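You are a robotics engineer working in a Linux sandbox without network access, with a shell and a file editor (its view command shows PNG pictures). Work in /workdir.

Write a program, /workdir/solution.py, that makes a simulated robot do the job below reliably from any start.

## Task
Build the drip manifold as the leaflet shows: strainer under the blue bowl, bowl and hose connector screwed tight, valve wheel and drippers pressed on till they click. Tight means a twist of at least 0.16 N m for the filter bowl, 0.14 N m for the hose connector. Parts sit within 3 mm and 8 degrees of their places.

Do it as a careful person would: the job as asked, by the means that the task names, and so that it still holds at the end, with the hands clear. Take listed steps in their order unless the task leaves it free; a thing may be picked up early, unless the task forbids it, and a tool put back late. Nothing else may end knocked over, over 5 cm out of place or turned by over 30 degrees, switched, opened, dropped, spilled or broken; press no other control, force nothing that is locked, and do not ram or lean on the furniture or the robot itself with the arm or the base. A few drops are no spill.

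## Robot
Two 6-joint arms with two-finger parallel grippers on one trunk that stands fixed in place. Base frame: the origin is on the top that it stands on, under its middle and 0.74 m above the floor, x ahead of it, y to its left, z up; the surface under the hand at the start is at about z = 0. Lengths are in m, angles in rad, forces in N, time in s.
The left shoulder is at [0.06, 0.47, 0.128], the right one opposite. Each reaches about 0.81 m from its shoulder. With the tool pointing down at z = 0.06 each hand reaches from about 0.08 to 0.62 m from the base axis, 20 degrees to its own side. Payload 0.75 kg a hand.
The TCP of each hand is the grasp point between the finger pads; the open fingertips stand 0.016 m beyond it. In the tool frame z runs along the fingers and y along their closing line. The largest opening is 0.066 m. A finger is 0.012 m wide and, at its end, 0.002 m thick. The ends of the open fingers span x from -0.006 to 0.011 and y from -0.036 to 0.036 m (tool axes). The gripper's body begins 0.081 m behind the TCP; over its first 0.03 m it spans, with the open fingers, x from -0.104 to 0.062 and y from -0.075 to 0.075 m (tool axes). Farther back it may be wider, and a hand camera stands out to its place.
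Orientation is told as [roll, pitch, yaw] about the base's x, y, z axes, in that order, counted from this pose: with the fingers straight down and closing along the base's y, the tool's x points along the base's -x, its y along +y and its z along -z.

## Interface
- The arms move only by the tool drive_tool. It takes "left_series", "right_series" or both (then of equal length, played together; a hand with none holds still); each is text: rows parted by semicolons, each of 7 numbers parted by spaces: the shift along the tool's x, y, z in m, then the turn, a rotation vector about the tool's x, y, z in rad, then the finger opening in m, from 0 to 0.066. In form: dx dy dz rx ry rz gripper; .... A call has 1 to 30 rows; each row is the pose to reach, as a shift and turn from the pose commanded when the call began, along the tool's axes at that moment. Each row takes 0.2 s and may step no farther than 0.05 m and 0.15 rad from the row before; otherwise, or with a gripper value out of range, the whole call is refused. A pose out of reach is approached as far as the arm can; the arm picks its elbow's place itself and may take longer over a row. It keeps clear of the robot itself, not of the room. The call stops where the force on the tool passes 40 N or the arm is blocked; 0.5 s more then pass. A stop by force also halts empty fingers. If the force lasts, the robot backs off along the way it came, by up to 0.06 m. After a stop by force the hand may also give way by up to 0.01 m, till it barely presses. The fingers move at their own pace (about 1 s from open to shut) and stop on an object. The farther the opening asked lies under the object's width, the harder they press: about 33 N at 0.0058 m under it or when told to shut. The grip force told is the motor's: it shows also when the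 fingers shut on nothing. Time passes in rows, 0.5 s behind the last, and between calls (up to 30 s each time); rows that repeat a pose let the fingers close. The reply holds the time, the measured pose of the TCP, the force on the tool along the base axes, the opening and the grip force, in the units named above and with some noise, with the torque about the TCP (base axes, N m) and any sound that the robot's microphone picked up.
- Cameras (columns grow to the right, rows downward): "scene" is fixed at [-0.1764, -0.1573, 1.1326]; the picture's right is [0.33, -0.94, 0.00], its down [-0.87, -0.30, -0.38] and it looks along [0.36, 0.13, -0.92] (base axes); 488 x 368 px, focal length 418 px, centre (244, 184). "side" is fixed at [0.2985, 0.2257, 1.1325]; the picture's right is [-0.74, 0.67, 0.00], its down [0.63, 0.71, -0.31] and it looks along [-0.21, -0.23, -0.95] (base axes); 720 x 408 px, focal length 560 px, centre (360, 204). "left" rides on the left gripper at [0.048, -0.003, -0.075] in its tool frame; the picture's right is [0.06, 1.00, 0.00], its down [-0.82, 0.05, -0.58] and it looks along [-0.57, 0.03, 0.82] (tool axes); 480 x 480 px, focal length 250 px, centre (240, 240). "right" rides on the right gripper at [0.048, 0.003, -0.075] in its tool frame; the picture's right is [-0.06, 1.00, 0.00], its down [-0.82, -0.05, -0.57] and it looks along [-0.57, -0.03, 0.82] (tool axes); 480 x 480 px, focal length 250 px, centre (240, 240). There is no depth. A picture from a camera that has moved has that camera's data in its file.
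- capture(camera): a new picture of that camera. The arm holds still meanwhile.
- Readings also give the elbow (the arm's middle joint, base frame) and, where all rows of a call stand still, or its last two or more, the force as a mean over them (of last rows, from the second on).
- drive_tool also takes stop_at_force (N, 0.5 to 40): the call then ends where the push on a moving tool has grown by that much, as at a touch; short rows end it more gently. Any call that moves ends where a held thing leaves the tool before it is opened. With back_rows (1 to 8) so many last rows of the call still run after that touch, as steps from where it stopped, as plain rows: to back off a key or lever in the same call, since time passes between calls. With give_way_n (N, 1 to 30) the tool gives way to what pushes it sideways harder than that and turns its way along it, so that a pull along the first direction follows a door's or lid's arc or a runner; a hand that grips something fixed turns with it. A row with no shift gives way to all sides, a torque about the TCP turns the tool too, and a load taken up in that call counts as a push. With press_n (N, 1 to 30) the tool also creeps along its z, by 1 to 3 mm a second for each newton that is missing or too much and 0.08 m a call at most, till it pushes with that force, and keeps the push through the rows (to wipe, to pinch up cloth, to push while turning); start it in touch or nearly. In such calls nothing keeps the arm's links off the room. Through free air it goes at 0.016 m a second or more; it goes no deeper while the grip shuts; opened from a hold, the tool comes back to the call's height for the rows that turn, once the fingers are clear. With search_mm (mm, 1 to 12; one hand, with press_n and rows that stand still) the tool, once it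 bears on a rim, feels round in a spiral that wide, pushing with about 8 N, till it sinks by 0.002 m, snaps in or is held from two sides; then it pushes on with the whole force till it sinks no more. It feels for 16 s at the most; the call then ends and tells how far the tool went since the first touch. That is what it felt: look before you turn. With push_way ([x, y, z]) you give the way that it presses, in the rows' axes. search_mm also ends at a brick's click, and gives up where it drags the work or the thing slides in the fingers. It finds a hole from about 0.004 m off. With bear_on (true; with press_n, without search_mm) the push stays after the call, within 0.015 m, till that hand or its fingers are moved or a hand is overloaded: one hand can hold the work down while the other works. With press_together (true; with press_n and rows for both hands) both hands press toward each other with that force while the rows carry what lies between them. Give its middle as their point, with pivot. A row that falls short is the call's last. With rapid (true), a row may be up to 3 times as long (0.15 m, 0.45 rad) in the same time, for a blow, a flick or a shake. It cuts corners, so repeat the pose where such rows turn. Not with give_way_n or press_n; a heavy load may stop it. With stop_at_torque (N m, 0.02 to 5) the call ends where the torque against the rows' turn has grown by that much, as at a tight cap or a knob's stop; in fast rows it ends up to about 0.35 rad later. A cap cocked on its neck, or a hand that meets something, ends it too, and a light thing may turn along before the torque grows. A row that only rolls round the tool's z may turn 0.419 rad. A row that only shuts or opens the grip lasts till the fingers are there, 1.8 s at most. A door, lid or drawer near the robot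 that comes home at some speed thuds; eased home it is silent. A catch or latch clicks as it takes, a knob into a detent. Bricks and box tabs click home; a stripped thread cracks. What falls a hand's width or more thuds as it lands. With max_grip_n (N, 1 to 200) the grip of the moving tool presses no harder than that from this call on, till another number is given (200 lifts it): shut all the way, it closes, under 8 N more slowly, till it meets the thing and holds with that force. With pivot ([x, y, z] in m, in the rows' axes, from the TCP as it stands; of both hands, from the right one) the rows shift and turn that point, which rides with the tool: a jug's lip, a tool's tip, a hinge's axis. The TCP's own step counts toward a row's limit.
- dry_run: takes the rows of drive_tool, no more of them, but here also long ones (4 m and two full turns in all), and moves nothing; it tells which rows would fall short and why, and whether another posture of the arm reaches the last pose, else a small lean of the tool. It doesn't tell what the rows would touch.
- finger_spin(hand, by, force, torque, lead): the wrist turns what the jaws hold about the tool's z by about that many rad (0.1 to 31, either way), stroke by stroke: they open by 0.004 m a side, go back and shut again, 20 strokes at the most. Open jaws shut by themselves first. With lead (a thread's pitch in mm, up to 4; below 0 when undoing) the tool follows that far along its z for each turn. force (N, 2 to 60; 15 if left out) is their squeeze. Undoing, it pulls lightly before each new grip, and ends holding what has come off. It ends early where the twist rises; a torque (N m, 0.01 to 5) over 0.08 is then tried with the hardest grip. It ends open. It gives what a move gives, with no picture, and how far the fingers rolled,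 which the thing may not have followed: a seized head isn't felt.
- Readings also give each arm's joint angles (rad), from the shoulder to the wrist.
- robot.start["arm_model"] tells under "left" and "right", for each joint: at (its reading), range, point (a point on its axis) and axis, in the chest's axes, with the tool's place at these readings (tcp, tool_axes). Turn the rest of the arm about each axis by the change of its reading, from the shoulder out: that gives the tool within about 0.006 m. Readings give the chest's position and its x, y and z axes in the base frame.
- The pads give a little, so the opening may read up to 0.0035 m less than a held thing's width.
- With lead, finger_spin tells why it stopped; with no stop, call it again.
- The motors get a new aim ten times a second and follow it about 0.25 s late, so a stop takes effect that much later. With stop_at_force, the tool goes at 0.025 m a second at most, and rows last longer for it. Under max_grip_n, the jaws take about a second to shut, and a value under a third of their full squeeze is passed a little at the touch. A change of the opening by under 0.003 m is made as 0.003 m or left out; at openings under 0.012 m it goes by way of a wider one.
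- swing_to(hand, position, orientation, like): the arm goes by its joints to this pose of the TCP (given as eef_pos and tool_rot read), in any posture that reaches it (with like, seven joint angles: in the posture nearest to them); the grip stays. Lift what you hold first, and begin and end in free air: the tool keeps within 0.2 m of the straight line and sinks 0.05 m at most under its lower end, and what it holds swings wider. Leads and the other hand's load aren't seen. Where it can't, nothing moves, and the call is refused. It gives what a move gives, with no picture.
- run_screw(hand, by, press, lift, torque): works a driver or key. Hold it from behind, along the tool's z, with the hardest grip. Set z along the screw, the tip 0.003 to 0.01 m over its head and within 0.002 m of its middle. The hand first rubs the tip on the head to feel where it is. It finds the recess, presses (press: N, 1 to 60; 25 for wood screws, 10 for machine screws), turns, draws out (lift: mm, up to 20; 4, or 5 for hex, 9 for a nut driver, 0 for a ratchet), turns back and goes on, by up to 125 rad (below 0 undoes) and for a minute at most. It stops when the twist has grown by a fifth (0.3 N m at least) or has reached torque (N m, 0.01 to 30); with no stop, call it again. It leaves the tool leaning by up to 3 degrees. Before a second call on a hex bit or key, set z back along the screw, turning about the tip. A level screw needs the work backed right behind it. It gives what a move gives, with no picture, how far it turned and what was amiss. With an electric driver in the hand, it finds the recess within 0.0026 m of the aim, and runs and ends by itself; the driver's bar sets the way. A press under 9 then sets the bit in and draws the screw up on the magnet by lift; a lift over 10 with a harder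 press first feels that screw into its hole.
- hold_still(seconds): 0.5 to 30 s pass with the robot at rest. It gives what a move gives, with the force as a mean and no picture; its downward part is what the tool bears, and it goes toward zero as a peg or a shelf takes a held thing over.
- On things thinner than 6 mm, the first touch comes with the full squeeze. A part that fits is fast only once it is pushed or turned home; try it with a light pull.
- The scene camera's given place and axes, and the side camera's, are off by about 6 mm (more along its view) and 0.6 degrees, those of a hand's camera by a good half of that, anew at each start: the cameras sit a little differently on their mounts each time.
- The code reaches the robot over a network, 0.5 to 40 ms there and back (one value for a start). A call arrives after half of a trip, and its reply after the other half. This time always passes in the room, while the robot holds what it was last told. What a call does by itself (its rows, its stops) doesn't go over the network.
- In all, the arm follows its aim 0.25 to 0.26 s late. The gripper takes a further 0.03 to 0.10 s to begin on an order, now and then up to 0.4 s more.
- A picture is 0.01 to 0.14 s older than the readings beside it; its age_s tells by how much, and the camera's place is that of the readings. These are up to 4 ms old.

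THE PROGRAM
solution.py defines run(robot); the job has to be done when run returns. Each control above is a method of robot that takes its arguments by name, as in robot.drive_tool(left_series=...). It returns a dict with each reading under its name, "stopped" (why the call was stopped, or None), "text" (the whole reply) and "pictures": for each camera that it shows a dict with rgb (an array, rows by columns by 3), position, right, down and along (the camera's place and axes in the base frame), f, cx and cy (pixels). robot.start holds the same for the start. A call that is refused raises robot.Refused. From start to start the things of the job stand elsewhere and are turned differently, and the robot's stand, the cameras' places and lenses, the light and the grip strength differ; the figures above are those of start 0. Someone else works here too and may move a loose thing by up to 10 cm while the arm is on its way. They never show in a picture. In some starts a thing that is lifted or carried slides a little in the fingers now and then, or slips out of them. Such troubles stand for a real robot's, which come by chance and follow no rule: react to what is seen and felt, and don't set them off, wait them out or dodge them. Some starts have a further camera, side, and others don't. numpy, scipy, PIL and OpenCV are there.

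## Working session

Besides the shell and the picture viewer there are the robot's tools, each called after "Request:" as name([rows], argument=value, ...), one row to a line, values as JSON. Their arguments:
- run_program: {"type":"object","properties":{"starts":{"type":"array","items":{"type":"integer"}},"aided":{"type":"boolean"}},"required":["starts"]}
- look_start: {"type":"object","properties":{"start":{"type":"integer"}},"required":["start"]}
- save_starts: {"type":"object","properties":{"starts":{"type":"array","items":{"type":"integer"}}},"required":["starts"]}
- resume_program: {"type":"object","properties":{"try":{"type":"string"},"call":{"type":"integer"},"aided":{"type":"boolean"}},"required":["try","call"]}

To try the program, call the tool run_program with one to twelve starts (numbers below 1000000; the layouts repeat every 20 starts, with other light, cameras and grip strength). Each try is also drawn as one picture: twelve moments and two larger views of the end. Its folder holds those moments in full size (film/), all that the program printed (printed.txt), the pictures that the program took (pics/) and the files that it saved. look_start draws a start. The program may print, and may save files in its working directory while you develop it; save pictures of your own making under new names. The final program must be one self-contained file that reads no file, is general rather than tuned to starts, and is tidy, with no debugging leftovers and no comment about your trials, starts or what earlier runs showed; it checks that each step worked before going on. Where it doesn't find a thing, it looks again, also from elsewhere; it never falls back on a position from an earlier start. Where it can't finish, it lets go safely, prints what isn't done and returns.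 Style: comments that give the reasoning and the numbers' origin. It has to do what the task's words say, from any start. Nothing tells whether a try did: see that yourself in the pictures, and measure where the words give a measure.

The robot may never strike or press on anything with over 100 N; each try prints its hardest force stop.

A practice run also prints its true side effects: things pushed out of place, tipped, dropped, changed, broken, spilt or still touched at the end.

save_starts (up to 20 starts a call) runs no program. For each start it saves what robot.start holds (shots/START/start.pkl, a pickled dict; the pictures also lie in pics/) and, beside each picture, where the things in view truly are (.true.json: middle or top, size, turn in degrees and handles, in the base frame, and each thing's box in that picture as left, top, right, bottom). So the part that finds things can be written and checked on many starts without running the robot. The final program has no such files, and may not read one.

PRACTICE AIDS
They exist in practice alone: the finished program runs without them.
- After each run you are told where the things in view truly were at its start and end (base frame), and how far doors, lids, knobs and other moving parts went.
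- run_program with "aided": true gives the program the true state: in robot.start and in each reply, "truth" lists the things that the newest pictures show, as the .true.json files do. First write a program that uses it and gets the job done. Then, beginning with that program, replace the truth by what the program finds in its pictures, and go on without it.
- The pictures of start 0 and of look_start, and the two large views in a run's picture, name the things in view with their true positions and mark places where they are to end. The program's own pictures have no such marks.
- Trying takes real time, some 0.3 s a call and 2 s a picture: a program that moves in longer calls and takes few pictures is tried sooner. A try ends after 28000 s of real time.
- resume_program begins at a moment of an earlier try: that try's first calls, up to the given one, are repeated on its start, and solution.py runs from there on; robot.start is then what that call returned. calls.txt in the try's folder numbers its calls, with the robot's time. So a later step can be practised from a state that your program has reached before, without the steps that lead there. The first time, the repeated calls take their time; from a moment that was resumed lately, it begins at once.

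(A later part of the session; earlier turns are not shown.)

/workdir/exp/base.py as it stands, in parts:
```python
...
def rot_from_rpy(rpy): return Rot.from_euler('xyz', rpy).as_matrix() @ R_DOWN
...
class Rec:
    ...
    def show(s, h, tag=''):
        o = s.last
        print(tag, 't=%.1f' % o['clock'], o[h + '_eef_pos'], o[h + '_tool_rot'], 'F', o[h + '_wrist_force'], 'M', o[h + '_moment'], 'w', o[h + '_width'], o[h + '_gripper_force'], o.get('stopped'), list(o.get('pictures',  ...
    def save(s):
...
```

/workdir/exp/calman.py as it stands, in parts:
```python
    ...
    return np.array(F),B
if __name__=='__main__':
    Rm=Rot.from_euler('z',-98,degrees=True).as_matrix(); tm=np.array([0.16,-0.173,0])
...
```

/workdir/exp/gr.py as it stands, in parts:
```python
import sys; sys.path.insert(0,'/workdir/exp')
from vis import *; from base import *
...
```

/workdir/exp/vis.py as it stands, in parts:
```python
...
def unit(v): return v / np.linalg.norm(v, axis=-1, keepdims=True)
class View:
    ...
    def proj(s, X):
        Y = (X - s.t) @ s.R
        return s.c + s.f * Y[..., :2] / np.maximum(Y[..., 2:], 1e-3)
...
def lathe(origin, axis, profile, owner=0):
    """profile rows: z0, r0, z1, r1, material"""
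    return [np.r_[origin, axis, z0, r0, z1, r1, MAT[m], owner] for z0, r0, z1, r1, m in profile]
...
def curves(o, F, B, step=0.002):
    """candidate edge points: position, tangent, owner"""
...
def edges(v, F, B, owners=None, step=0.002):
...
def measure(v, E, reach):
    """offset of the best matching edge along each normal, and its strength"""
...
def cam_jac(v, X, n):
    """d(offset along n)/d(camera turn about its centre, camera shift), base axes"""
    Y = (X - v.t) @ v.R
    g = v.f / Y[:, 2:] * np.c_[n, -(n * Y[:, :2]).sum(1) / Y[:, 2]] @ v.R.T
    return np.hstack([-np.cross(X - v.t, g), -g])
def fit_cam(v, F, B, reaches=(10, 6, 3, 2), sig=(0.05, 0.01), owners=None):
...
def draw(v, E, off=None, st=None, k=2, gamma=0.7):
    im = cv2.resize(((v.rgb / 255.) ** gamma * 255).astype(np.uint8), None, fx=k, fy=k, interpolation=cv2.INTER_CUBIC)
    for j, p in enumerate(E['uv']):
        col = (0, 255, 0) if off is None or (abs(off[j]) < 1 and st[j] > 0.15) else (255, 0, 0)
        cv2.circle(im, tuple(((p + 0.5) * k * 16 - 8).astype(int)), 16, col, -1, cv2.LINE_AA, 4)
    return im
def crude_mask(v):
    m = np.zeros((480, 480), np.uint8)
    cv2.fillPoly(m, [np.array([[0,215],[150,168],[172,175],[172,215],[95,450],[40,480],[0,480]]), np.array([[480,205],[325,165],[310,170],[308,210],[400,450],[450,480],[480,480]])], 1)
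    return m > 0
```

View /workdir/view/a.png

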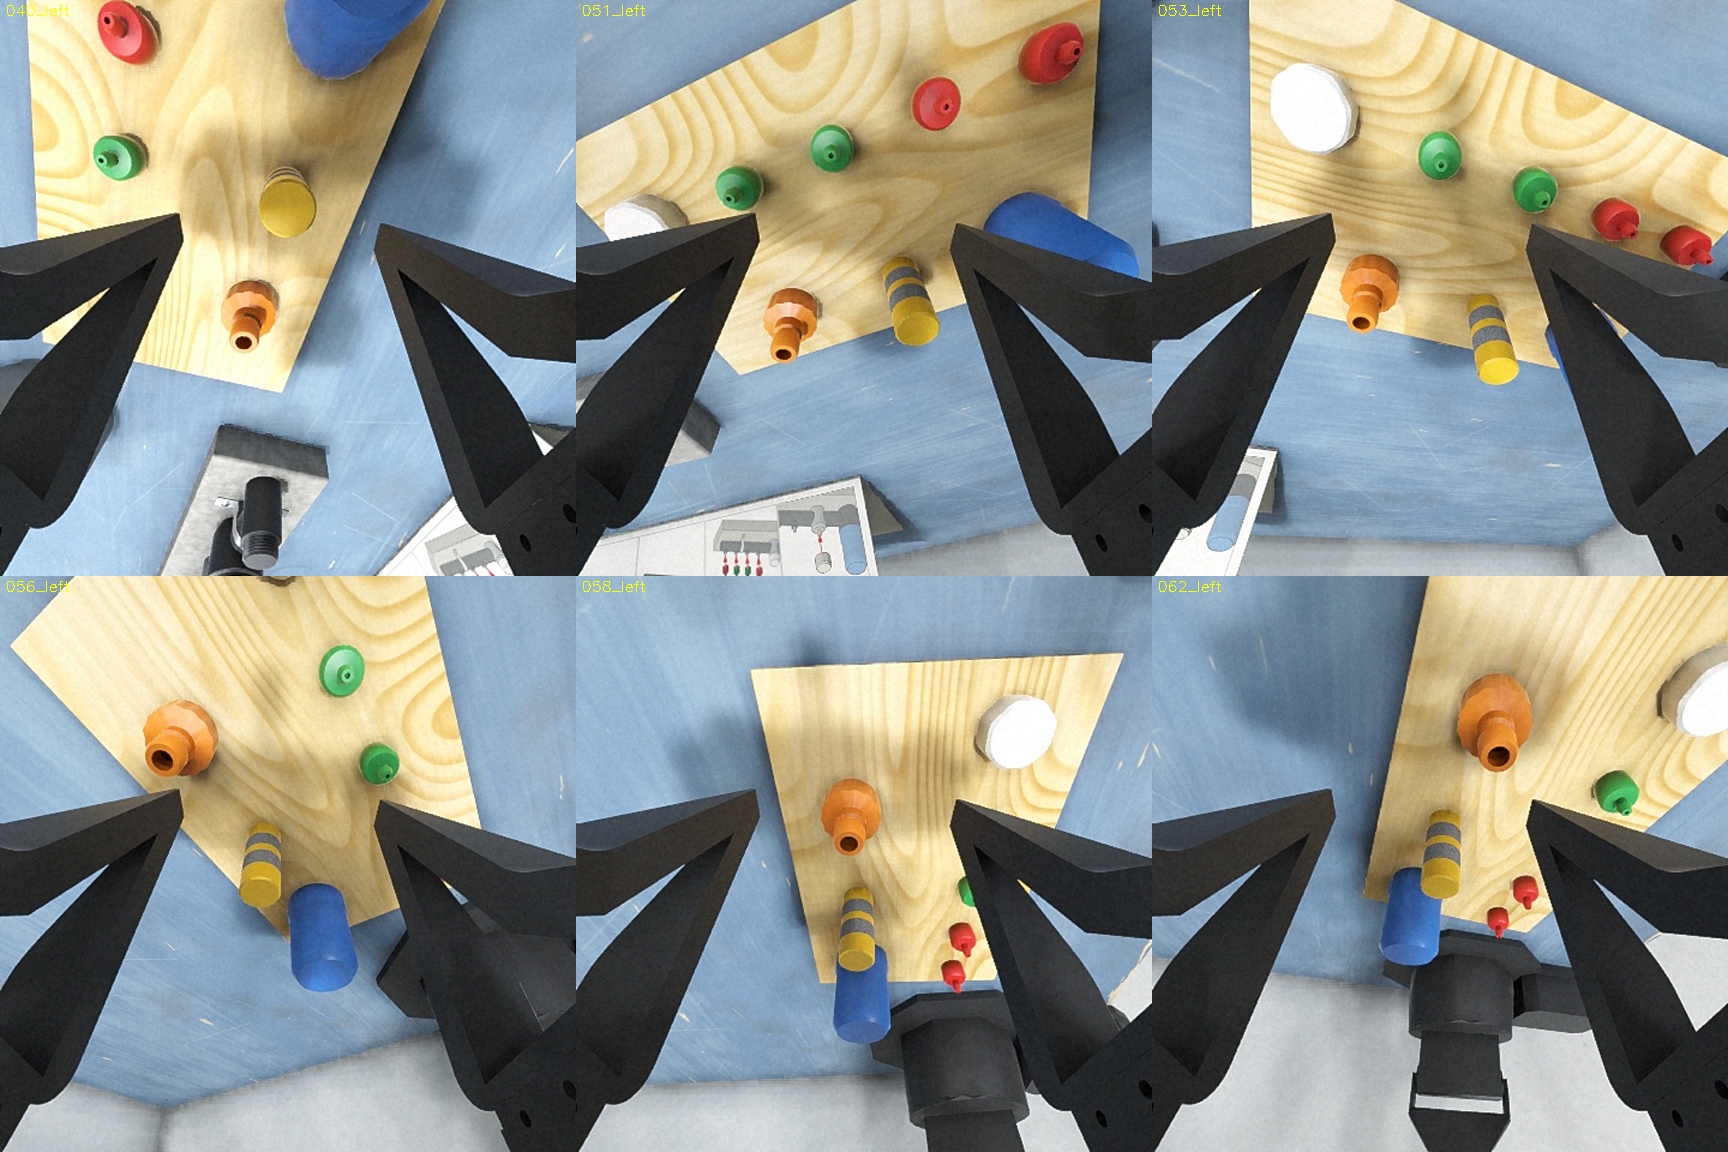

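```bash
cd /workdir; cat > crop.py <<'E'
import sys,cv2,numpy as np
# crop.py out cols size scale file:x:y ...
out,cols,S,k=sys.argv[1],int(sys.argv[2]),int(sys.argv[3]),float(sys.argv[4])
ims=[]
for a in sys.argv[5:]:
    f,x,y=a.split(':'); im=cv2.imread(f); im=cv2.copyMakeBorder(im,S,S,S,S,0); x=int(x)+S;y=int(y)+S
    c=im[y-S//2:y+S//2,x-S//2:x+S//2]; c=cv2.resize(((c/255.)**0.8*255).astype(np.uint8),None,fx=k,fy=k,interpolation=cv2.INTER_CUBIC)
    cv2.putText(c,f.split('/')[-1][:-4],(5,15),0,0.5,(0,255,255),1); ims.append(c)
while len(ims)%cols: ims.append(ims[0]*0)
cv2.imwrite(out,np.vstack([np.hstack(ims[i:i+cols]) for i in range(0,len(ims),cols)]))
E
P=runs/005_start0/pics; python3 crop.py view/a.png 4 100 4 $P/056_left.png:268:300 $P/058_left.png:238:335 $P/040_left.png:290:45 $P/035_left.png:275:130 $P/040_left.png:208:262 $P/051_left.png:180:270 $P/053_left.png:285:282 $P/053_left.png:420:195 $P/053_left.png:135:90 $P/062_left.png:455:95 $P/044_left.png:205:310 $P/058_left.png:320:320
```

```text
(no output)
```

View /workdir/view/a.png

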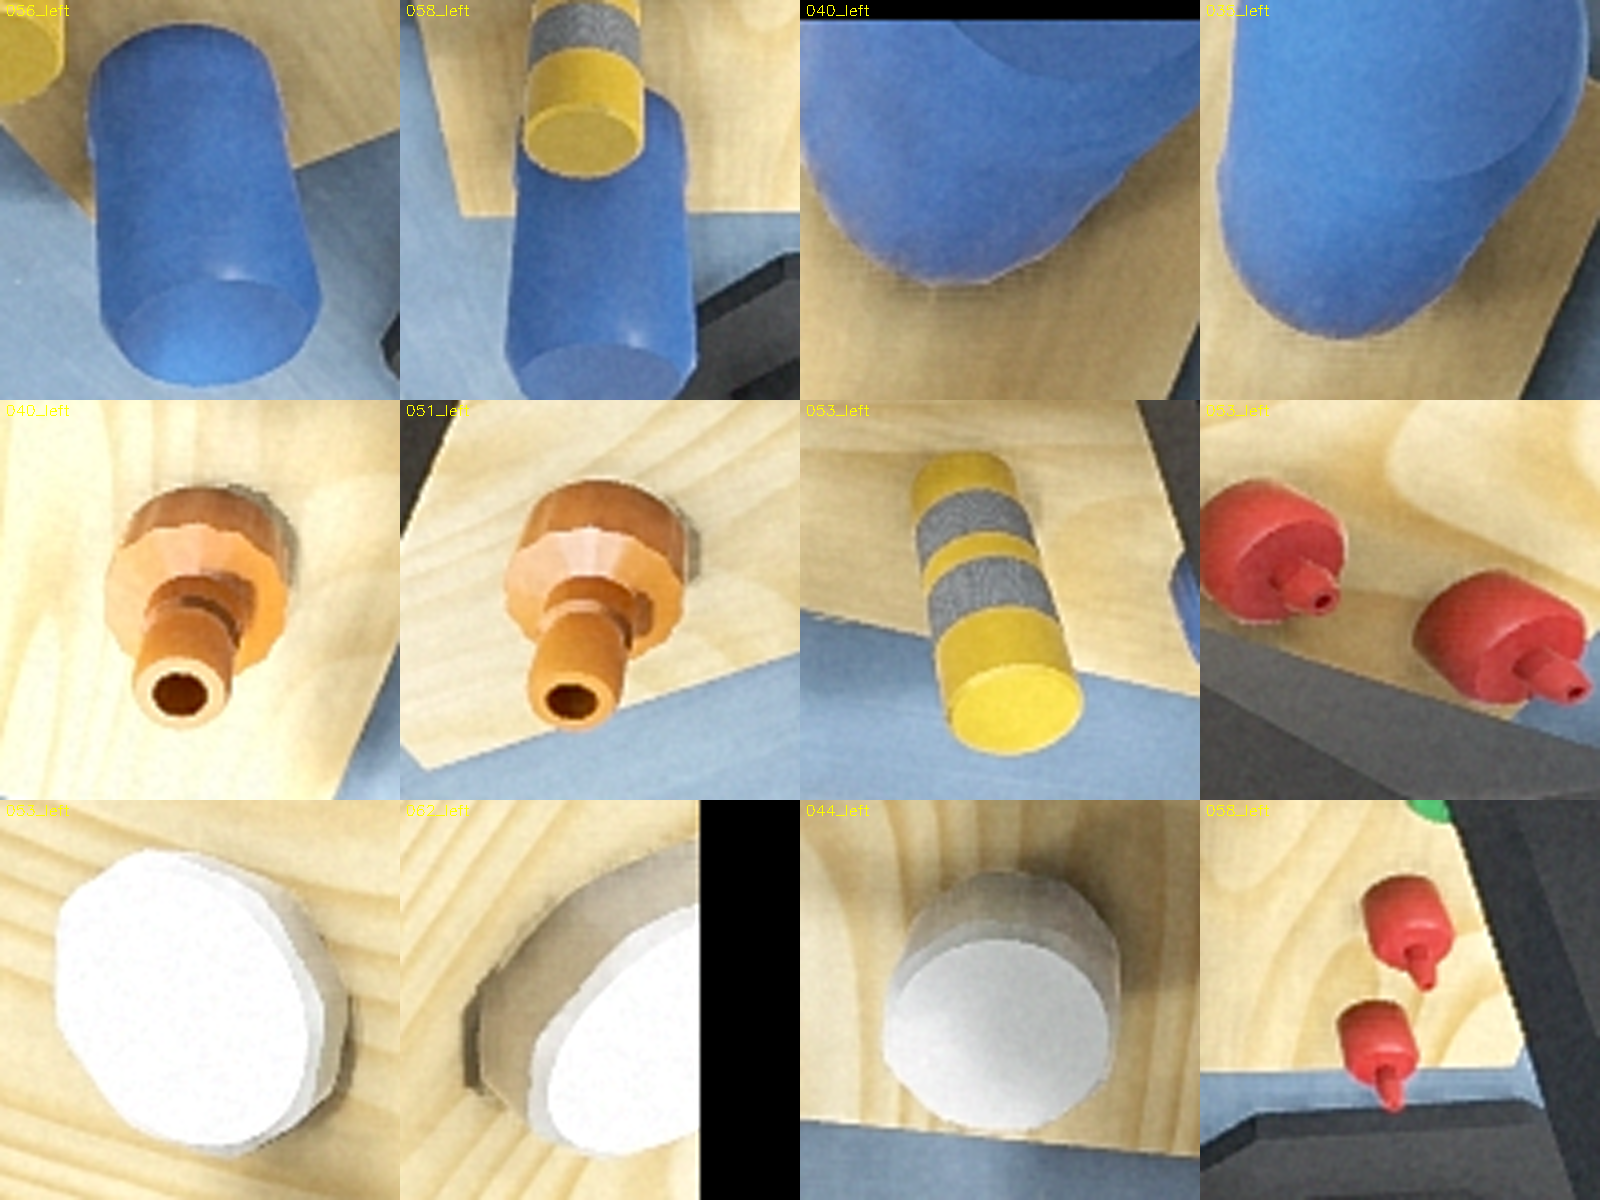

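```bash
cd /workdir; cat > exp/calpart.py <<'E'
import sys; sys.path.insert(0,'/workdir/exp')
from vis import *
import pickle
np.set_printoptions(suppress=True,linewidth=200,precision=2)
L=pickle.load(open('/workdir/runs/005_start0/log.pkl','rb'))
tr=L[0][2]['truth']
import json
parts=[t for t in tr if t['name'] in ('strainer','filter bowl','hose connector','valve wheel','red dripper','green dripper')]
P0=dict(bx=.105,by=.206,byaw=np.radians(86)*0.1,bL=.13,bW=.085,
  sr=.011,s1=.009,s2=.022,s3=.028,s4=.042,sc=.001,
  br0=.0228,bz0=.018,br1=.022,bz1=.058,br2=.0185,
  cr=.0165,cz=.016,cz2=.021,cr2=.0085,cz3=.028,cr3=.008,cz4=.040,cr4=.007,
  wr=.0156,wz=.016,wr2=.014,
  dr=.010,dr0=.009,dz0=.002,dz=.013,dz2=.016,dr2=.008,nr=.003,nz=.022,nr2=.002)
for k,t in enumerate(parts): P0[f'x{k}'],P0[f'y{k}']=t['centre'][:2]
def model(p):
    q=type('P',(),p); Z=np.array([0,0,1.]); F=[]
    for k,t in enumerate(parts):
        o=np.array([p[f'x{k}'],p[f'y{k}'],.009]); n=t['name']
        if n=='strainer': pr=[(0,q.sr,q.s1,q.sr,'yellow'),(q.s1,q.sr,q.s2,q.sr,'mesh'),(q.s2,q.sr,q.s3,q.sr,'yellow'),(q.s3,q.sr,q.s4,q.sr,'mesh'),(q.s4,q.sr,.056-q.sc,q.sr,'yellow'),(.056-q.sc,q.sr,.056,q.sr-q.sc,'yellow')]
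        elif n=='filter bowl': pr=[(0,q.br0,q.bz0,q.br0,'blue'),(q.bz0,q.br1,q.bz1,q.br1,'blue'),(q.bz1,q.br1,.064,q.br2,'blue')]
        elif n=='hose connector': pr=[(0,q.cr,q.cz,q.cr,'orange'),(q.cz,q.cr,q.cz2,q.cr2,'orange'),(q.cz2,q.cr2,q.cz3,q.cr2,'orange'),(q.cz3,q.cr3,q.cz4,q.cr3,'orange'),(q.cz4,q.cr3,.042,q.cr4,'orange')]
        elif n=='valve wheel': pr=[(0,q.wr,q.wz,q.wr,'white'),(q.wz,q.wr,.018,q.wr2,'white')]
        else:
            m=n.split()[0]; pr=[(0,q.dr0,q.dz0,q.dr,m),(q.dz0,q.dr,q.dz,q.dr,m),(q.dz,q.dr,q.dz2,q.dr2,m),(q.dz2,q.nr,q.nz,q.nr,m),(q.nz,q.nr,.025,q.nr2,m)]
        F+=lathe(o,Z,pr,k+1)
    B=[(Rot.from_euler('z',q.byaw*10).as_matrix(),np.array([q.bx,q.by,.0045]),np.array([q.bL,q.bW,.0045]),'wood',0)]
    return np.array(F),B
if __name__=='__main__':
    V=[]; p=dict(P0); F,B=model(p); rng=np.random.default_rng(0)
    for i,(n,k,o) in enumerate(L):
        if n=='capture' and k['camera']=='left' and i>30:
            v=View(o['pictures']['left']); v.mask=crude_mask(v); v.tag=i; best=None
            for a in range(14):
                v.R=Rot.from_rotvec(rng.normal(0,.02,3)+np.radians([.9,-1.5,.6])).as_matrix()@v.R0; v.t=v.t0.copy()
                r=fit_cam(v,F,B,(14,10,6,3,2),sig=(0.05,0.005))
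                if best is None or r['good']>best[0]['good']: best=(r,v.R,v.t)
            r,v.R,v.t=best; v.Rp=v.R.copy(); v.tp=v.t.copy(); V.append(v); print(i,r['n'],r['good'])
    keys=list(p); K=len(keys); pp=dict(p)
    for it,reach in enumerate([5,5,4,4,3,3,2,2,2,2]):
        F,B=model(p); Ms=[model({**p,k:p[k]+1e-8}) for k in keys]
        rows=[];rs=[]
        for j,v in enumerate(V):
            E=edges(v,F,B,step=0.0015); off,st=measure(v,E,reach); ok=st>0.15
            Jc=cam_jac(v,E['X'],E['n']); g=-Jc[:,3:]
            Jm=np.zeros((len(off),K+6*len(V))); Jm[:,K+6*j:K+6*j+6]=Jc
            n0=len(curves(v.t,F,B,0.0015)[0])
            for a,(F2,B2) in enumerate(Ms):
                X2=curves(v.t,F2,B2,0.0015)[0]
                if len(X2)==n0: Jm[:,a]=((X2[E['i']]-E['X'])*g).sum(1)/1e-8
            rows.append(Jm[ok]); rs.append(off[ok])
        Jm=np.vstack(rows); r=np.concatenate(rs); x=np.zeros(Jm.shape[1])
        Pd=np.r_[[1/(0.0003 if k[0] in 'xy' else 0.002)**2 for k in keys],np.tile([0.01**-2]*3+[0.003**-2]*3,len(V))]
        x0=np.r_[[p[k]-pp[k] for k in keys],np.concatenate([np.r_[Rot.from_matrix(v.R@v.Rp.T).as_rotvec(),v.t-v.tp] for v in V])]
        for sc in np.geomspace(reach,max(0.5,reach*.3),6):
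            w=1/(1+((r-Jm@x)/sc)**2)**2/4
            x=np.linalg.solve(Jm.T@(w[:,None]*Jm)+np.diag(Pd),Jm.T@(w*r)-Pd*x0)
        for a,k in enumerate(keys): p[k]+=x[a]
        for j,v in enumerate(V):
            e=x[K+6*j:K+6*j+6]; v.R=Rot.from_rotvec(e[:3]).as_matrix()@v.R; v.t=v.t+e[3:]
        res=r-Jm@x
        print(it,len(r),(abs(res)<1).mean().round(3),np.median(abs(res)).round(3))
    print({k:round(float(x)*1000,2) for k,x in p.items()})
    for v in V: print(v.tag,v.t0.round(3),np.degrees(Rot.from_matrix(v.R@v.R0.T).as_rotvec()),(v.t-v.t0)*1000, np.degrees(Rot.from_matrix(v.R0.T@v.R).as_rotvec()),v.R0.T@(v.t-v.t0)*1000)
    pickle.dump((p,V),open('/workdir/exp/V4.pkl','wb'))
    F,B=model(p); ims=[]
    for v in [V[i] for i in (1,3,8,9,10,11)]:
        E=edges(v,F,B); ims.append(draw(v,E,*measure(v,E,2))[:760,160:800])
    cv2.imwrite('/workdir/view/a.png',np.vstack([np.hstack(ims[:3]),np.hstack(ims[3:])])[...,::-1])
E
time python3 exp/calpart.py
```

```text
31 427 232
33 360 182
35 328 186
37 200 91
39 276 132
41 501 219
43 341 165
45 506 264
47 484 260
49 458 293
51 643 382
53 527 345
55 580 388
0 6844 0.93 0.245
1 7293 0.953 0.2
2 7275 0.959 0.195
3 7220 0.957 0.187
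4 7254 0.958 0.186
5 7248 0.958 0.186
6 7225 0.947 0.194
7 7224 0.948 0.194
8 7219 0.948 0.195
9 7215 0.947 0.195
{'bx': 103.04, 'by': 200.93, 'byaw': 149.71, 'bL': 129.1, 'bW': 84.46, 'sr': 10.83, 's1': 12.51, 's2': 24.29, 's3': 30.35, 's4': 42.24, 'sc': 1.38, 'br0': 22.04, 'bz0': 17.35, 'br1': 21.34, 'bz1': 58.14, 'br2': 18.14, 'cr': 16.47, 'cz': 15.79, 'cz2': 21.0, 'cr2': 8.41, 'cz3': 27.96, 'cr3': 7.82, 'cz4': 39.61, 'cr4': 6.7, 'wr': 15.42, 'wz': 15.78, 'wr2': 13.74, 'dr': 9.64, 'dr0': 8.9, 'dz0': 5.3, 'dz': 12.13, 'dz2': 14.77, 'dr2': 8.36, 'nr': 3.04, 'nz': 21.87, 'nr2': 2.03, 'x0': 145.79, 'y0': 212.87, 'x1': 151.07, 'y1': 287.2, 'x2': 140.23, 'y2': 138.04, 'x3': 55.81, 'y3': 104.26, 'x4': 70.79, 'y4': 308.24, 'x5': 63.31, 'y5': 208.84, 'x6': 59.79, 'y6': 158.92, 'x7': 67.07, 'y7': 258.69}
31 [0.14 0.22 0.19] [ 1.53 -1.49  0.34] [ 5.93 -1.46  5.08] [ 0.97  1.93 -0.13] [ 5.26  3.77 -4.6 ]
33 [0.14 0.16 0.16] [ 1.46 -1.5   0.43] [ 5.45 -1.82  5.43] [ 1.08  1.84 -0.06] [ 4.99  3.99 -4.66]
35 [0.13 0.24 0.17] [ 1.32 -1.09  0.53] [ 5.78 -0.93  5.27] [1.04 1.45 0.17] [ 5.45  4.38 -3.61]
37 [0.06 0.15 0.14] [ 1.77 -1.74  0.52] [ 4.88 -2.89  5.47] [1.35 2.12 0.36] [ 4.18  5.71 -3.45]
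39 [0.06 0.18 0.14] [ 1.   -1.67  0.38] [ 5.49 -2.49  5.57] [0.88 1.77 0.14] [ 5.4   4.31 -4.44]
41 [0.06 0.23 0.15] [ 0.97 -1.79  0.03] [ 6.22 -3.64  5.35] [0.87 1.83 0.17] [ 6.16  4.45 -4.77]
43 [0.07 0.29 0.15] [ 0.4  -2.42 -0.12] [ 4.93 -2.74  3.87] [0.26 2.44 0.12] [ 4.9   2.99 -3.73]
45 [0.04 0.22 0.17] [ 1.31 -1.4   0.52] [5.41 2.   3.72] [-0.69  1.79  0.54] [ 4.24  5.35 -0.73]
47 [0.02 0.14 0.16] [ 1.26 -1.37  0.5 ] [4.04 3.22 2.9 ] [-1.64  1.02  0.07] [2.15 5.51 0.39]
49 [0.07 0.13 0.17] [ 1.28 -0.98  0.58] [2.45 3.19 3.25] [-1.6   0.31 -0.52] [-0.09  5.17 -0.26]
51 [0.12 0.06 0.17] [ 1.34 -0.4   0.57] [1.87 3.23 3.47] [-1.37  0.15 -0.61] [-1.45  4.82 -0.81]
53 [0.14 0.06 0.15] [ 1.09 -1.08  0.73] [1.98 1.56 5.18] [-1.21  0.   -1.19] [-1.85  5.18 -1.7 ]
55 [0.17 0.08 0.16] [ 1.3  -0.79  0.66] [1.32 1.69 4.24] [-1.12 -0.25 -1.2 ] [-1.83  4.01 -1.76]
real	0m45.758s
user	1m5.731s
sys	0m4.781s
```

View /workdir/view/a.png

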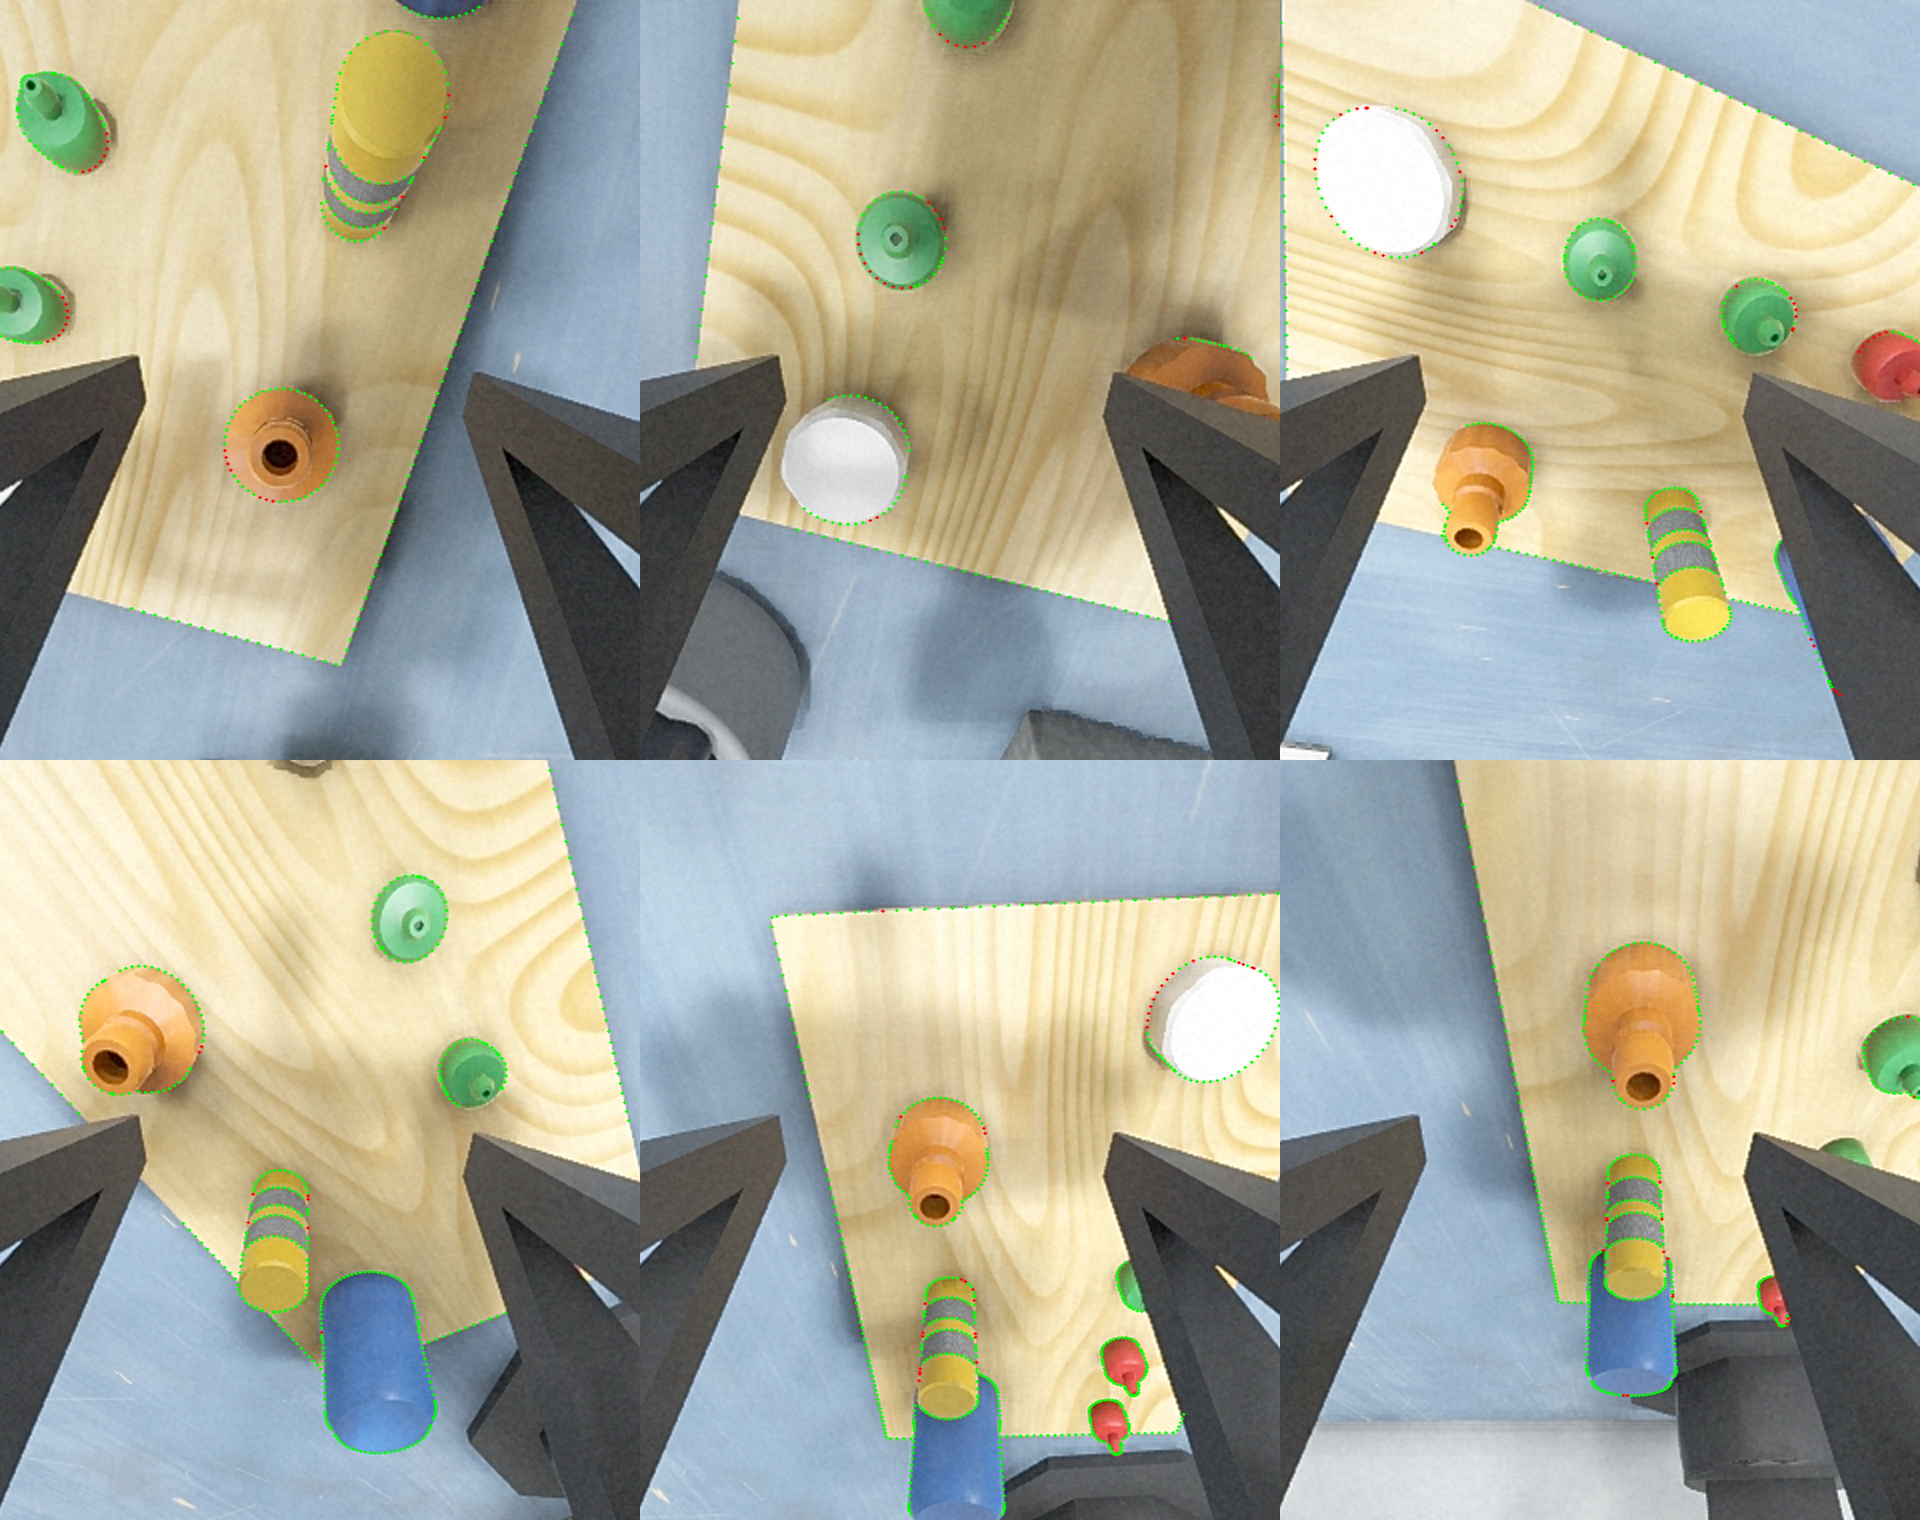

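```bash
cd /workdir; cat > exp/fing0.py <<'E'
import sys; sys.path.insert(0,'/workdir/exp')
from vis import *; from base import *
np.set_printoptions(suppress=True,linewidth=200,precision=1)
L=pickle.load(open('/workdir/runs/005_start0/log.pkl','rb'))
last=None; C={}
for n,k,o in L:
    if n=='capture':
        h=k['camera']; v=View(o['pictures'][h]); R=rot_from_rpy(last[h+'_tool_rot']); p=np.array(last[h+'_eef_pos'])
        if len(C.setdefault(h,[]))<6: C[h].append((last[h+'_width'],R.T@v.R,R.T@(v.t-p),v)); print(h,last[h+'_width'],v.f,v.c,R.T@(v.t-p)*1000)
    else: last=o
pts=dict(tipF=[(217,39),(151,42),(99,45)],tipR=[(207,97),(146,101),(97,103)],apex=[(259,131),(186,134),(127,138)],holeB=[(494,639),(374,641),(279,642)],holeF=[(520,298),(386,304),(281,310)],innerE=[(437,645),(333,647),(250,648)])
for name,P in pts.items():
    A=0;b=0
    for (x,y),(w,R,t,v) in zip(P,C['right']):
        uv=np.array([240+x/2.5-.5,160+y/2.5-.5]); d=unit(R@np.r_[(uv-v.c)/v.f,1]); o=t-[0,w/2,0]
        M=np.eye(3)-np.outer(d,d); A=A+M; b=b+M@o
    print(name,np.linalg.solve(A,b)*1000)
ims=[cv2.resize(((C['right'][i][3].rgb[150:]/255.)**0.5*255).astype(np.uint8),None,fx=2,fy=2,interpolation=cv2.INTER_CUBIC) for i in (0,2,3,4)]
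cv2.imwrite('view/a.png',np.vstack([np.hstack(ims[:2]),np.hstack(ims[2:])])[...,::-1])
E
python3 exp/fing0.py
```

```text
right 0.066 249.6 [239.5 239.5] [ 47.3   4.  -75.7]
right 0.046 249.6 [239.5 239.5] [ 47.5   3.7 -75.5]
right 0.0299 249.6 [239.5 239.5] [ 47.3   3.7 -75.4]
right 0.018 249.6 [239.5 239.5] [ 47.3   3.7 -75.4]
right 0.0 249.6 [239.5 239.5] [ 47.3   3.7 -75.4]
right 0.0656 249.6 [239.5 239.5] [ 47.3   3.7 -75.4]
left 0.066 249.6 [239.5 239.5] [ 47.9  -3.3 -74.3]
left 0.046 249.6 [239.5 239.5] [ 47.8  -3.3 -74.3]
left 0.0299 249.6 [239.5 239.5] [ 47.8  -2.9 -74.3]
left 0.018 249.6 [239.5 239.5] [ 47.8  -2.9 -74.3]
left 0.0 249.6 [239.5 239.5] [ 47.8  -2.9 -74.3]
left 0.066 249.6 [239.5 239.5] [ 47.8  -2.9 -74.3]
tipF [11.4  1.5 15.6]
tipR [ 1.   1.7 16.8]
apex [ 4.6  3.4 -1.2]
holeB [-15.1   8.7 -53.7]
holeF [ 12.2   7.9 -41.5]
innerE [-24.5   8.8 -50.9]
```

View /workdir/view/a.png

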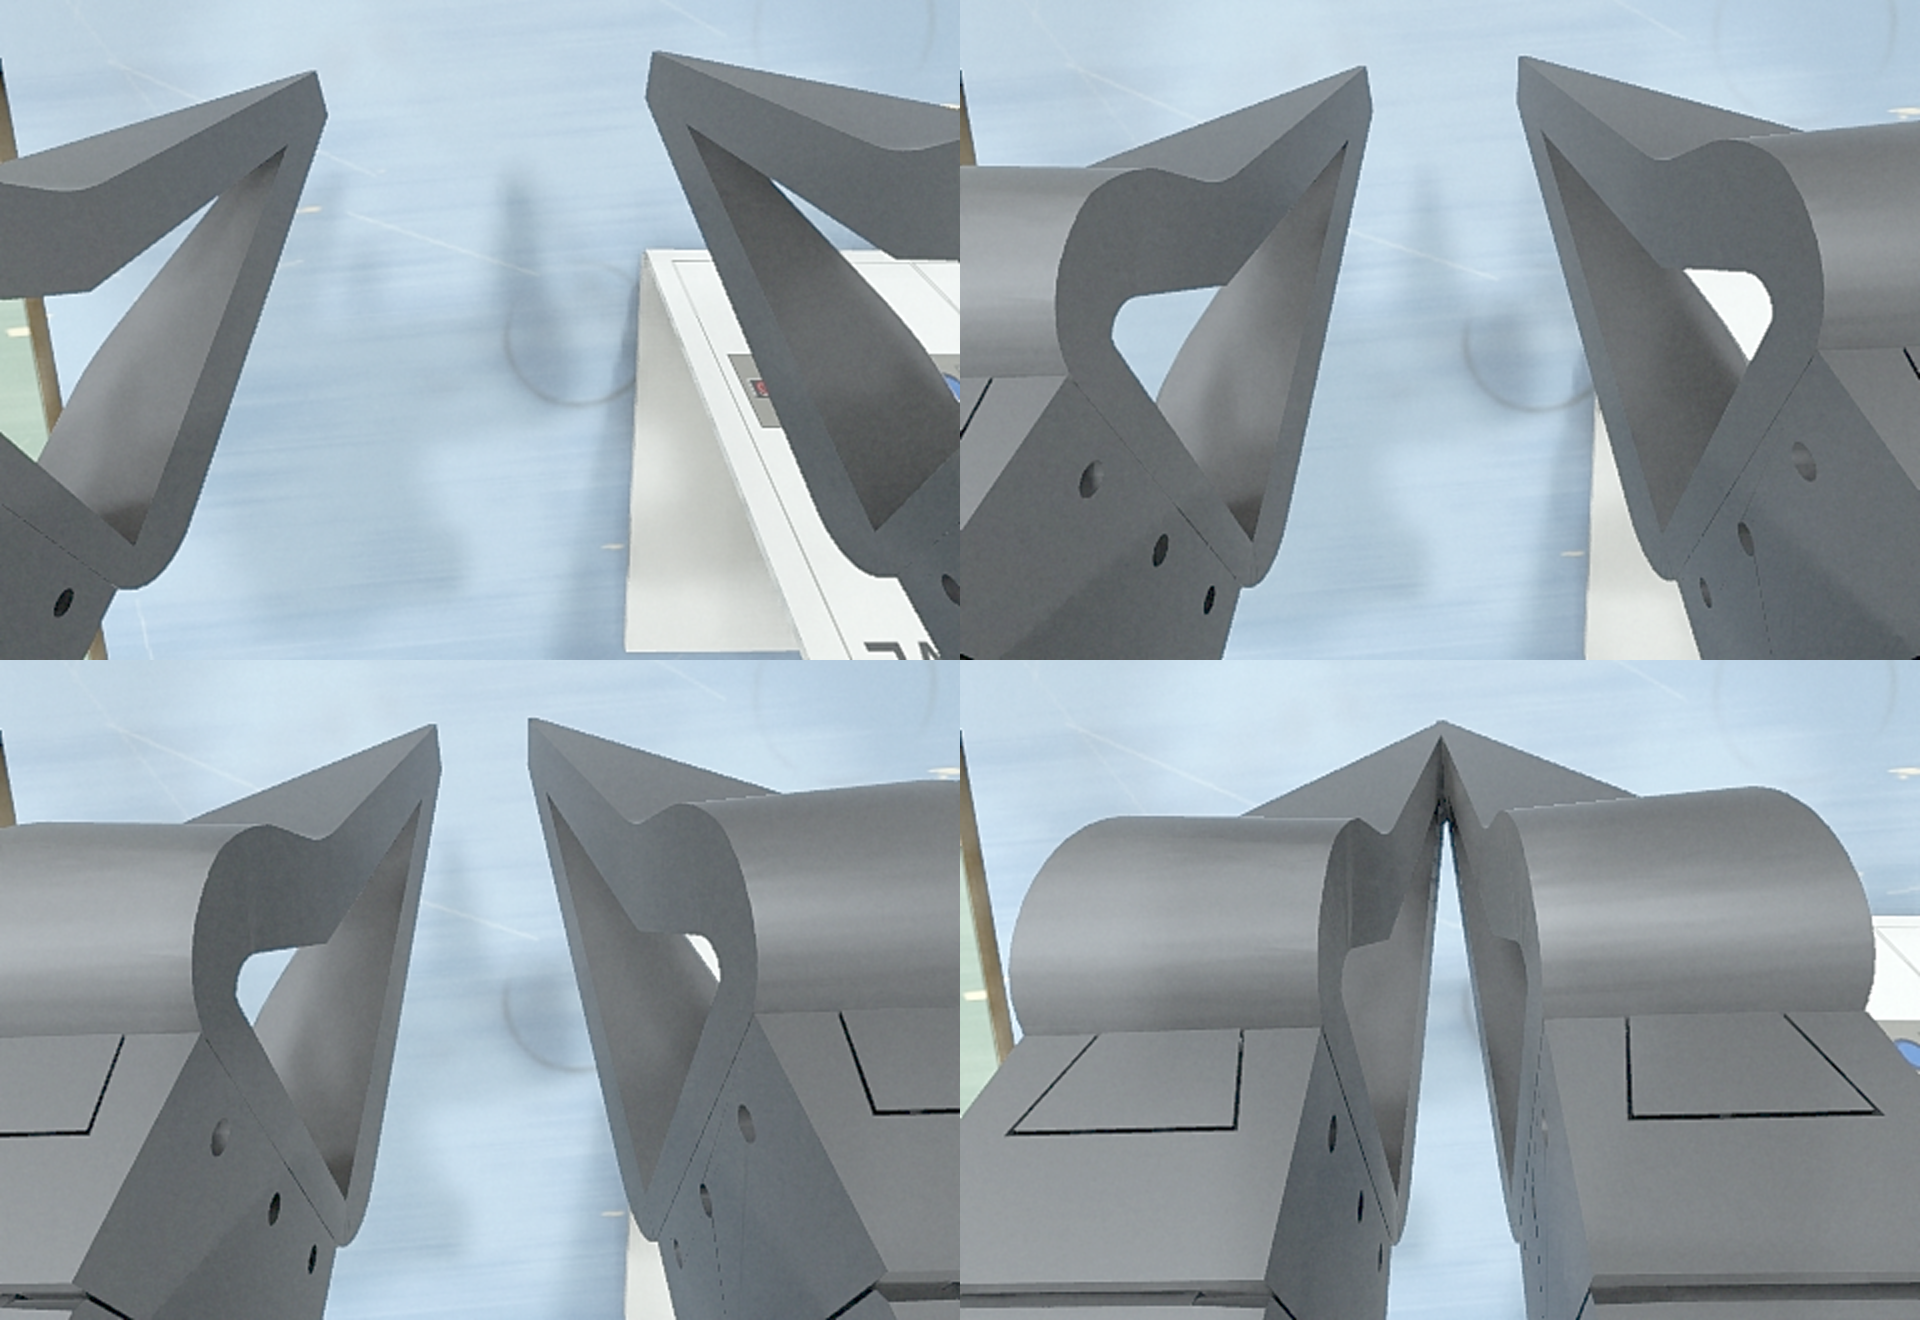

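```bash
cd /workdir; cat > exp/fing1.py <<'E'
import sys; sys.path.insert(0,'/workdir/exp')
from vis import *; from base import *
np.set_printoptions(suppress=True,linewidth=200,precision=2)
V=[]
def add(o,pic,h,g):
    v=View(pic); R=rot_from_rpy(o[h+'_tool_rot']); p=np.array(o[h+'_eef_pos']); v.R,v.t=R.T@v.R,R.T@(v.t-p); v.w=o[h+'_width']; v.g=g; v.h=h; v.log=None; V.append(v)
for s in range(20):
    o=pickle.load(open(f'shots/{s}/start.pkl','rb'))
    for j,h in enumerate(('left','right')): add(o,o['pictures'][h],h,2*s+j)
L=pickle.load(open('/workdir/runs/005_start0/log.pkl','rb'))
for n,k,o in L[:30]:
    if n=='capture':
        h=k['camera']
        if last[h+'_width']>0.01: add(last,o['pictures'][h],h,int(h=='right'))
    else: last=o
del L
nom={h:(Rot.from_matrix([v.R for v in V if v.h==h]).mean().as_matrix(),np.mean([v.t for v in V if v.h==h],0)) for h in ('left','right')}
print(nom, np.std([v.t for v in V if v.h=='left'],0), [v.f for v in V[:12]],[v.c for v in V[:4]])
for v in V: v.R,v.t=nom[v.h]; v.R0,v.t0=nom[v.h]
P=np.array([[18,27,-35],[11.4,3.3,15.6],[11.4,1.5,15.6],[1,1.7,16.8],[-11.7,5.2,-17],[-24.5,8.8,-50.9]])/1000.
SEG=[(0,1,0.45,0.97,22),(2,3,.15,.85,8),(3,4,.04,.96,16),(4,5,.04,.85,16)]
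def pts(P,w):
    X=[];T=[];sg=[]
    for s in (1,-1):
        Q=(P+[0,w/2,0])*[1,s,1]
        for a,b,u0,u1,n in SEG:
            u=np.linspace(u0,u1,n)[:,None]; X.append(Q[a]+u*(Q[b]-Q[a])); T.append(np.tile(Q[b]-Q[a],(n,1))); sg+=[s]*n
    return np.vstack(X),unit(np.vstack(T)),np.array(sg)
def fe(v,P):
    X,T,s=pts(P,v.w); uv=v.proj(X); tg=unit(v.proj(X+1e-4*T)-uv); n=np.stack([-tg[:,1],tg[:,0]],1)*s[:,None]
    return dict(X=X,uv=uv,n=n,a=np.full(len(X),MAT['finger']),b=np.full(len(X),MAT['steel']))
E=fe(V[0],P); print(E['uv'][[0,25,40]],E['n'][[0,25,40]])
G=40; M=np.zeros((G,6)); P0=P.copy()
def setv(v): v.R=Rot.from_rotvec(M[v.g,:3]).as_matrix()@v.R0; v.t=v.t0+M[v.g,3:]
for it,reach in enumerate([20,16,12,8,6,4,3,2,2]):
    rows=[];rs=[]
    for v in V:
        setv(v); E=fe(v,P); off,st=measure(v,E,reach); ok=(st>0.15)&(E['uv']>3).all(1)&(E['uv']<476).all(1)
        Jc=cam_jac(v,E['X'],E['n']); Jm=np.zeros((len(off),18+6*G)); Jm[:,18+6*v.g:24+6*v.g]=Jc
        for a in range(18):
            P2=P.copy(); P2.flat[a]+=1e-7; Jm[:,a]=((pts(P2,v.w)[0]-E['X'])*-Jc[:,3:]).sum(1)/1e-7
        rows.append(Jm[ok]); rs.append(off[ok]); v.E=E; v.off=off; v.st=st
    Jm=np.vstack(rows); r=np.concatenate(rs); x=np.zeros(Jm.shape[1])
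    Pd=np.r_[np.full(18,(0.003 if it>1 else 0.0005)**-2),np.tile([0.005**-2]*3+[0.002**-2]*3,G)]; x0=np.r_[(P-P0).ravel(),M.ravel()]
    for sc in np.geomspace(reach,max(0.4,reach*.2),6):
        w=1/(1+((r-Jm@x)/sc)**2)**2
        x=np.linalg.solve(Jm.T@(w[:,None]*Jm)+np.diag(Pd),Jm.T@(w*r)-Pd*x0)
    P=P+x[:18].reshape(6,3); M+=x[18:].reshape(G,6); res=r-Jm@x
    print(it,len(r),(abs(res)<1).mean().round(3),np.median(abs(res)).round(3))
print(P*1000); print(np.c_[np.degrees(M[:,:3]),M[:,3:]*1000,[((abs(v.off)<1)&(v.st>.15)).sum() for v in V[:40]]]); print(np.degrees(M[:,:3]).std(0),M[:,3:].std(0),M[0::2].mean(0)*1000,M[1::2].mean(0)*1000)
ims=[draw(v,v.E,v.off,v.st,k=1)[130:] for v in V[2:14]+V[41:45]]
cv2.imwrite('view/a.png',np.vstack([np.hstack(ims[i:i+4]) for i in range(0,16,4)])[...,::-1])
E
python3 exp/fing1.py
```

```text
{'left': (array([[ 0.06, -0.82, -0.57],
       [ 1.  ,  0.05,  0.03],
       [-0.  , -0.57,  0.82]]), array([ 0.05, -0.  , -0.07])), 'right': (array([[-0.06, -0.82, -0.57],
       [ 1.  , -0.05, -0.03],
       [-0.  , -0.57,  0.82]]), array([ 0.05,  0.  , -0.08]))} [0. 0. 0.] [249.6, 249.6, 249.6, 249.6, 249.6, 249.6, 249.6, 249.6, 249.6, 249.6, 249.6, 249.6] [array([239.5, 239.5]), array([239.5, 239.5]), array([239.5, 239.5]), array([239.5, 239.5])]
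[[415.45 217.56]
 [328.02 197.75]
 [341.67 260.1 ]] [[ 0.35 -0.94]
 [-0.95 -0.31]
 [-0.94  0.33]]
0 6016 0.94 0.116
1 6218 0.966 0.083
2 6209 0.975 0.075
3 6091 0.982 0.073
4 6073 0.986 0.072
5 6050 0.99 0.072
6 6033 0.992 0.072
7 6025 0.991 0.073
8 6022 0.992 0.073
[[ 18.99  24.93 -35.72]
 [  8.96   2.52  14.77]
 [ 11.4    0.16  16.35]
 [ -1.08  -0.05  16.  ]
 [-12.94   3.25 -16.76]
 [-25.31   6.71 -50.82]]
[[ -0.35  -0.05   0.26  -1.     2.55  -3.48 122.  ]
 [  0.4   -0.07   0.13  -1.32  -1.23  -2.13 119.  ]
 [ -0.5    0.14   0.02  -1.75  -0.65   3.73 112.  ]
 [ -0.06  -0.1    0.26  -1.25  -3.48   4.73 114.  ]
 [ -0.26  -0.05   0.03  -1.42  -1.62  -4.53 120.  ]
 [  0.39   0.18   0.01  -2.1   -2.47   8.61 120.  ]
 [  0.04  -0.14  -0.08  -4.06  -0.34   2.82 117.  ]
 [  0.39   0.06   0.01  -1.04  -2.26   1.03 122.  ]
 [ -0.08   0.18  -0.08  -0.1    2.26   0.58 117.  ]
 [  0.22  -0.04  -0.1   -4.71  -1.62   6.11 117.  ]
 [ -0.29  -0.17  -0.24  -1.84   3.99   0.4  109.  ]
 [  0.24   0.03   0.11   4.93  -2.02  -6.57 113.  ]
 [ -0.13   0.08   0.06   2.91  -0.22  -6.2  100.  ]
 [  0.08  -0.04   0.09  -1.19  -3.34   0.61 122.  ]
 [ -0.28   0.15  -0.09  -2.08   1.27   1.97 119.  ]
 [  0.19  -0.06   0.5    2.91  -5.13  -4.79 120.  ]
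 [ -0.02   0.09  -0.14  -2.71  -0.11   7.17 109.  ]
 [  0.33  -0.12   0.26   5.08  -1.7   -3.44 117.  ]
 [ -0.07  -0.01  -0.21   2.46   0.09  -9.22 118.  ]
 [  0.22   0.22   0.17   2.26  -3.74   1.59 119.  ]
 [ -0.21  -0.06  -0.28   4.51   1.53  -6.22 117.  ]
 [  0.35   0.16  -0.02   0.45   1.48   1.8  118.  ]
 [  0.1   -0.2   -0.21   1.28   1.92   0.2  122.  ]
 [  0.21   0.    -0.02  -3.62   1.3    0.12 118.  ]
 [ -0.12   0.08   0.71   0.92   2.51   3.68  95.  ]
 [  0.17   0.19   0.33   1.23  -1.42  -1.04 116.  ]
 [ -0.37  -0.19  -0.22  -2.68   2.03   2.21 113.  ]
 [  0.46   0.02   0.01  -0.9   -4.05   2.55 118.  ]
 [ -0.19  -0.01   0.08   0.86  -0.82  -0.97 121.  ]
 [  0.23  -0.1   -0.18  -1.9    2.31   0.53 118.  ]
 [  0.05  -0.28  -0.2    0.11   1.1   -1.73 117.  ]
 [  0.42  -0.06  -0.23  -3.52  -1.14   3.31 118.  ]
 [ -0.16   0.09  -0.07   0.81   3.2    1.59 116.  ]
 [  0.19  -0.05   0.12   3.05  -0.46  -6.87 122.  ]
 [ -0.22  -0.12  -0.02   6.18  -0.04  -5.96 108.  ]
 [ -0.12   0.14   0.03   0.98   0.35  -1.11 114.  ]
 [ -0.17   0.19  -0.18   2.74  -2.93  -1.13 103.  ]
 [  0.21  -0.07   0.19   0.53  -1.01   0.95 120.  ]
 [ -0.35   0.01  -0.28  -2.98   2.18   0.18 117.  ]
 [  0.01   0.08  -0.05   0.45   1.39   9.49 122.  ]]
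[0.25 0.12 0.21] [0. 0. 0.] [-3.13 -0.23 -1.01  0.11  0.9  -0.75] [ 3.96  0.3   1.4   0.02 -1.41  0.77]
```

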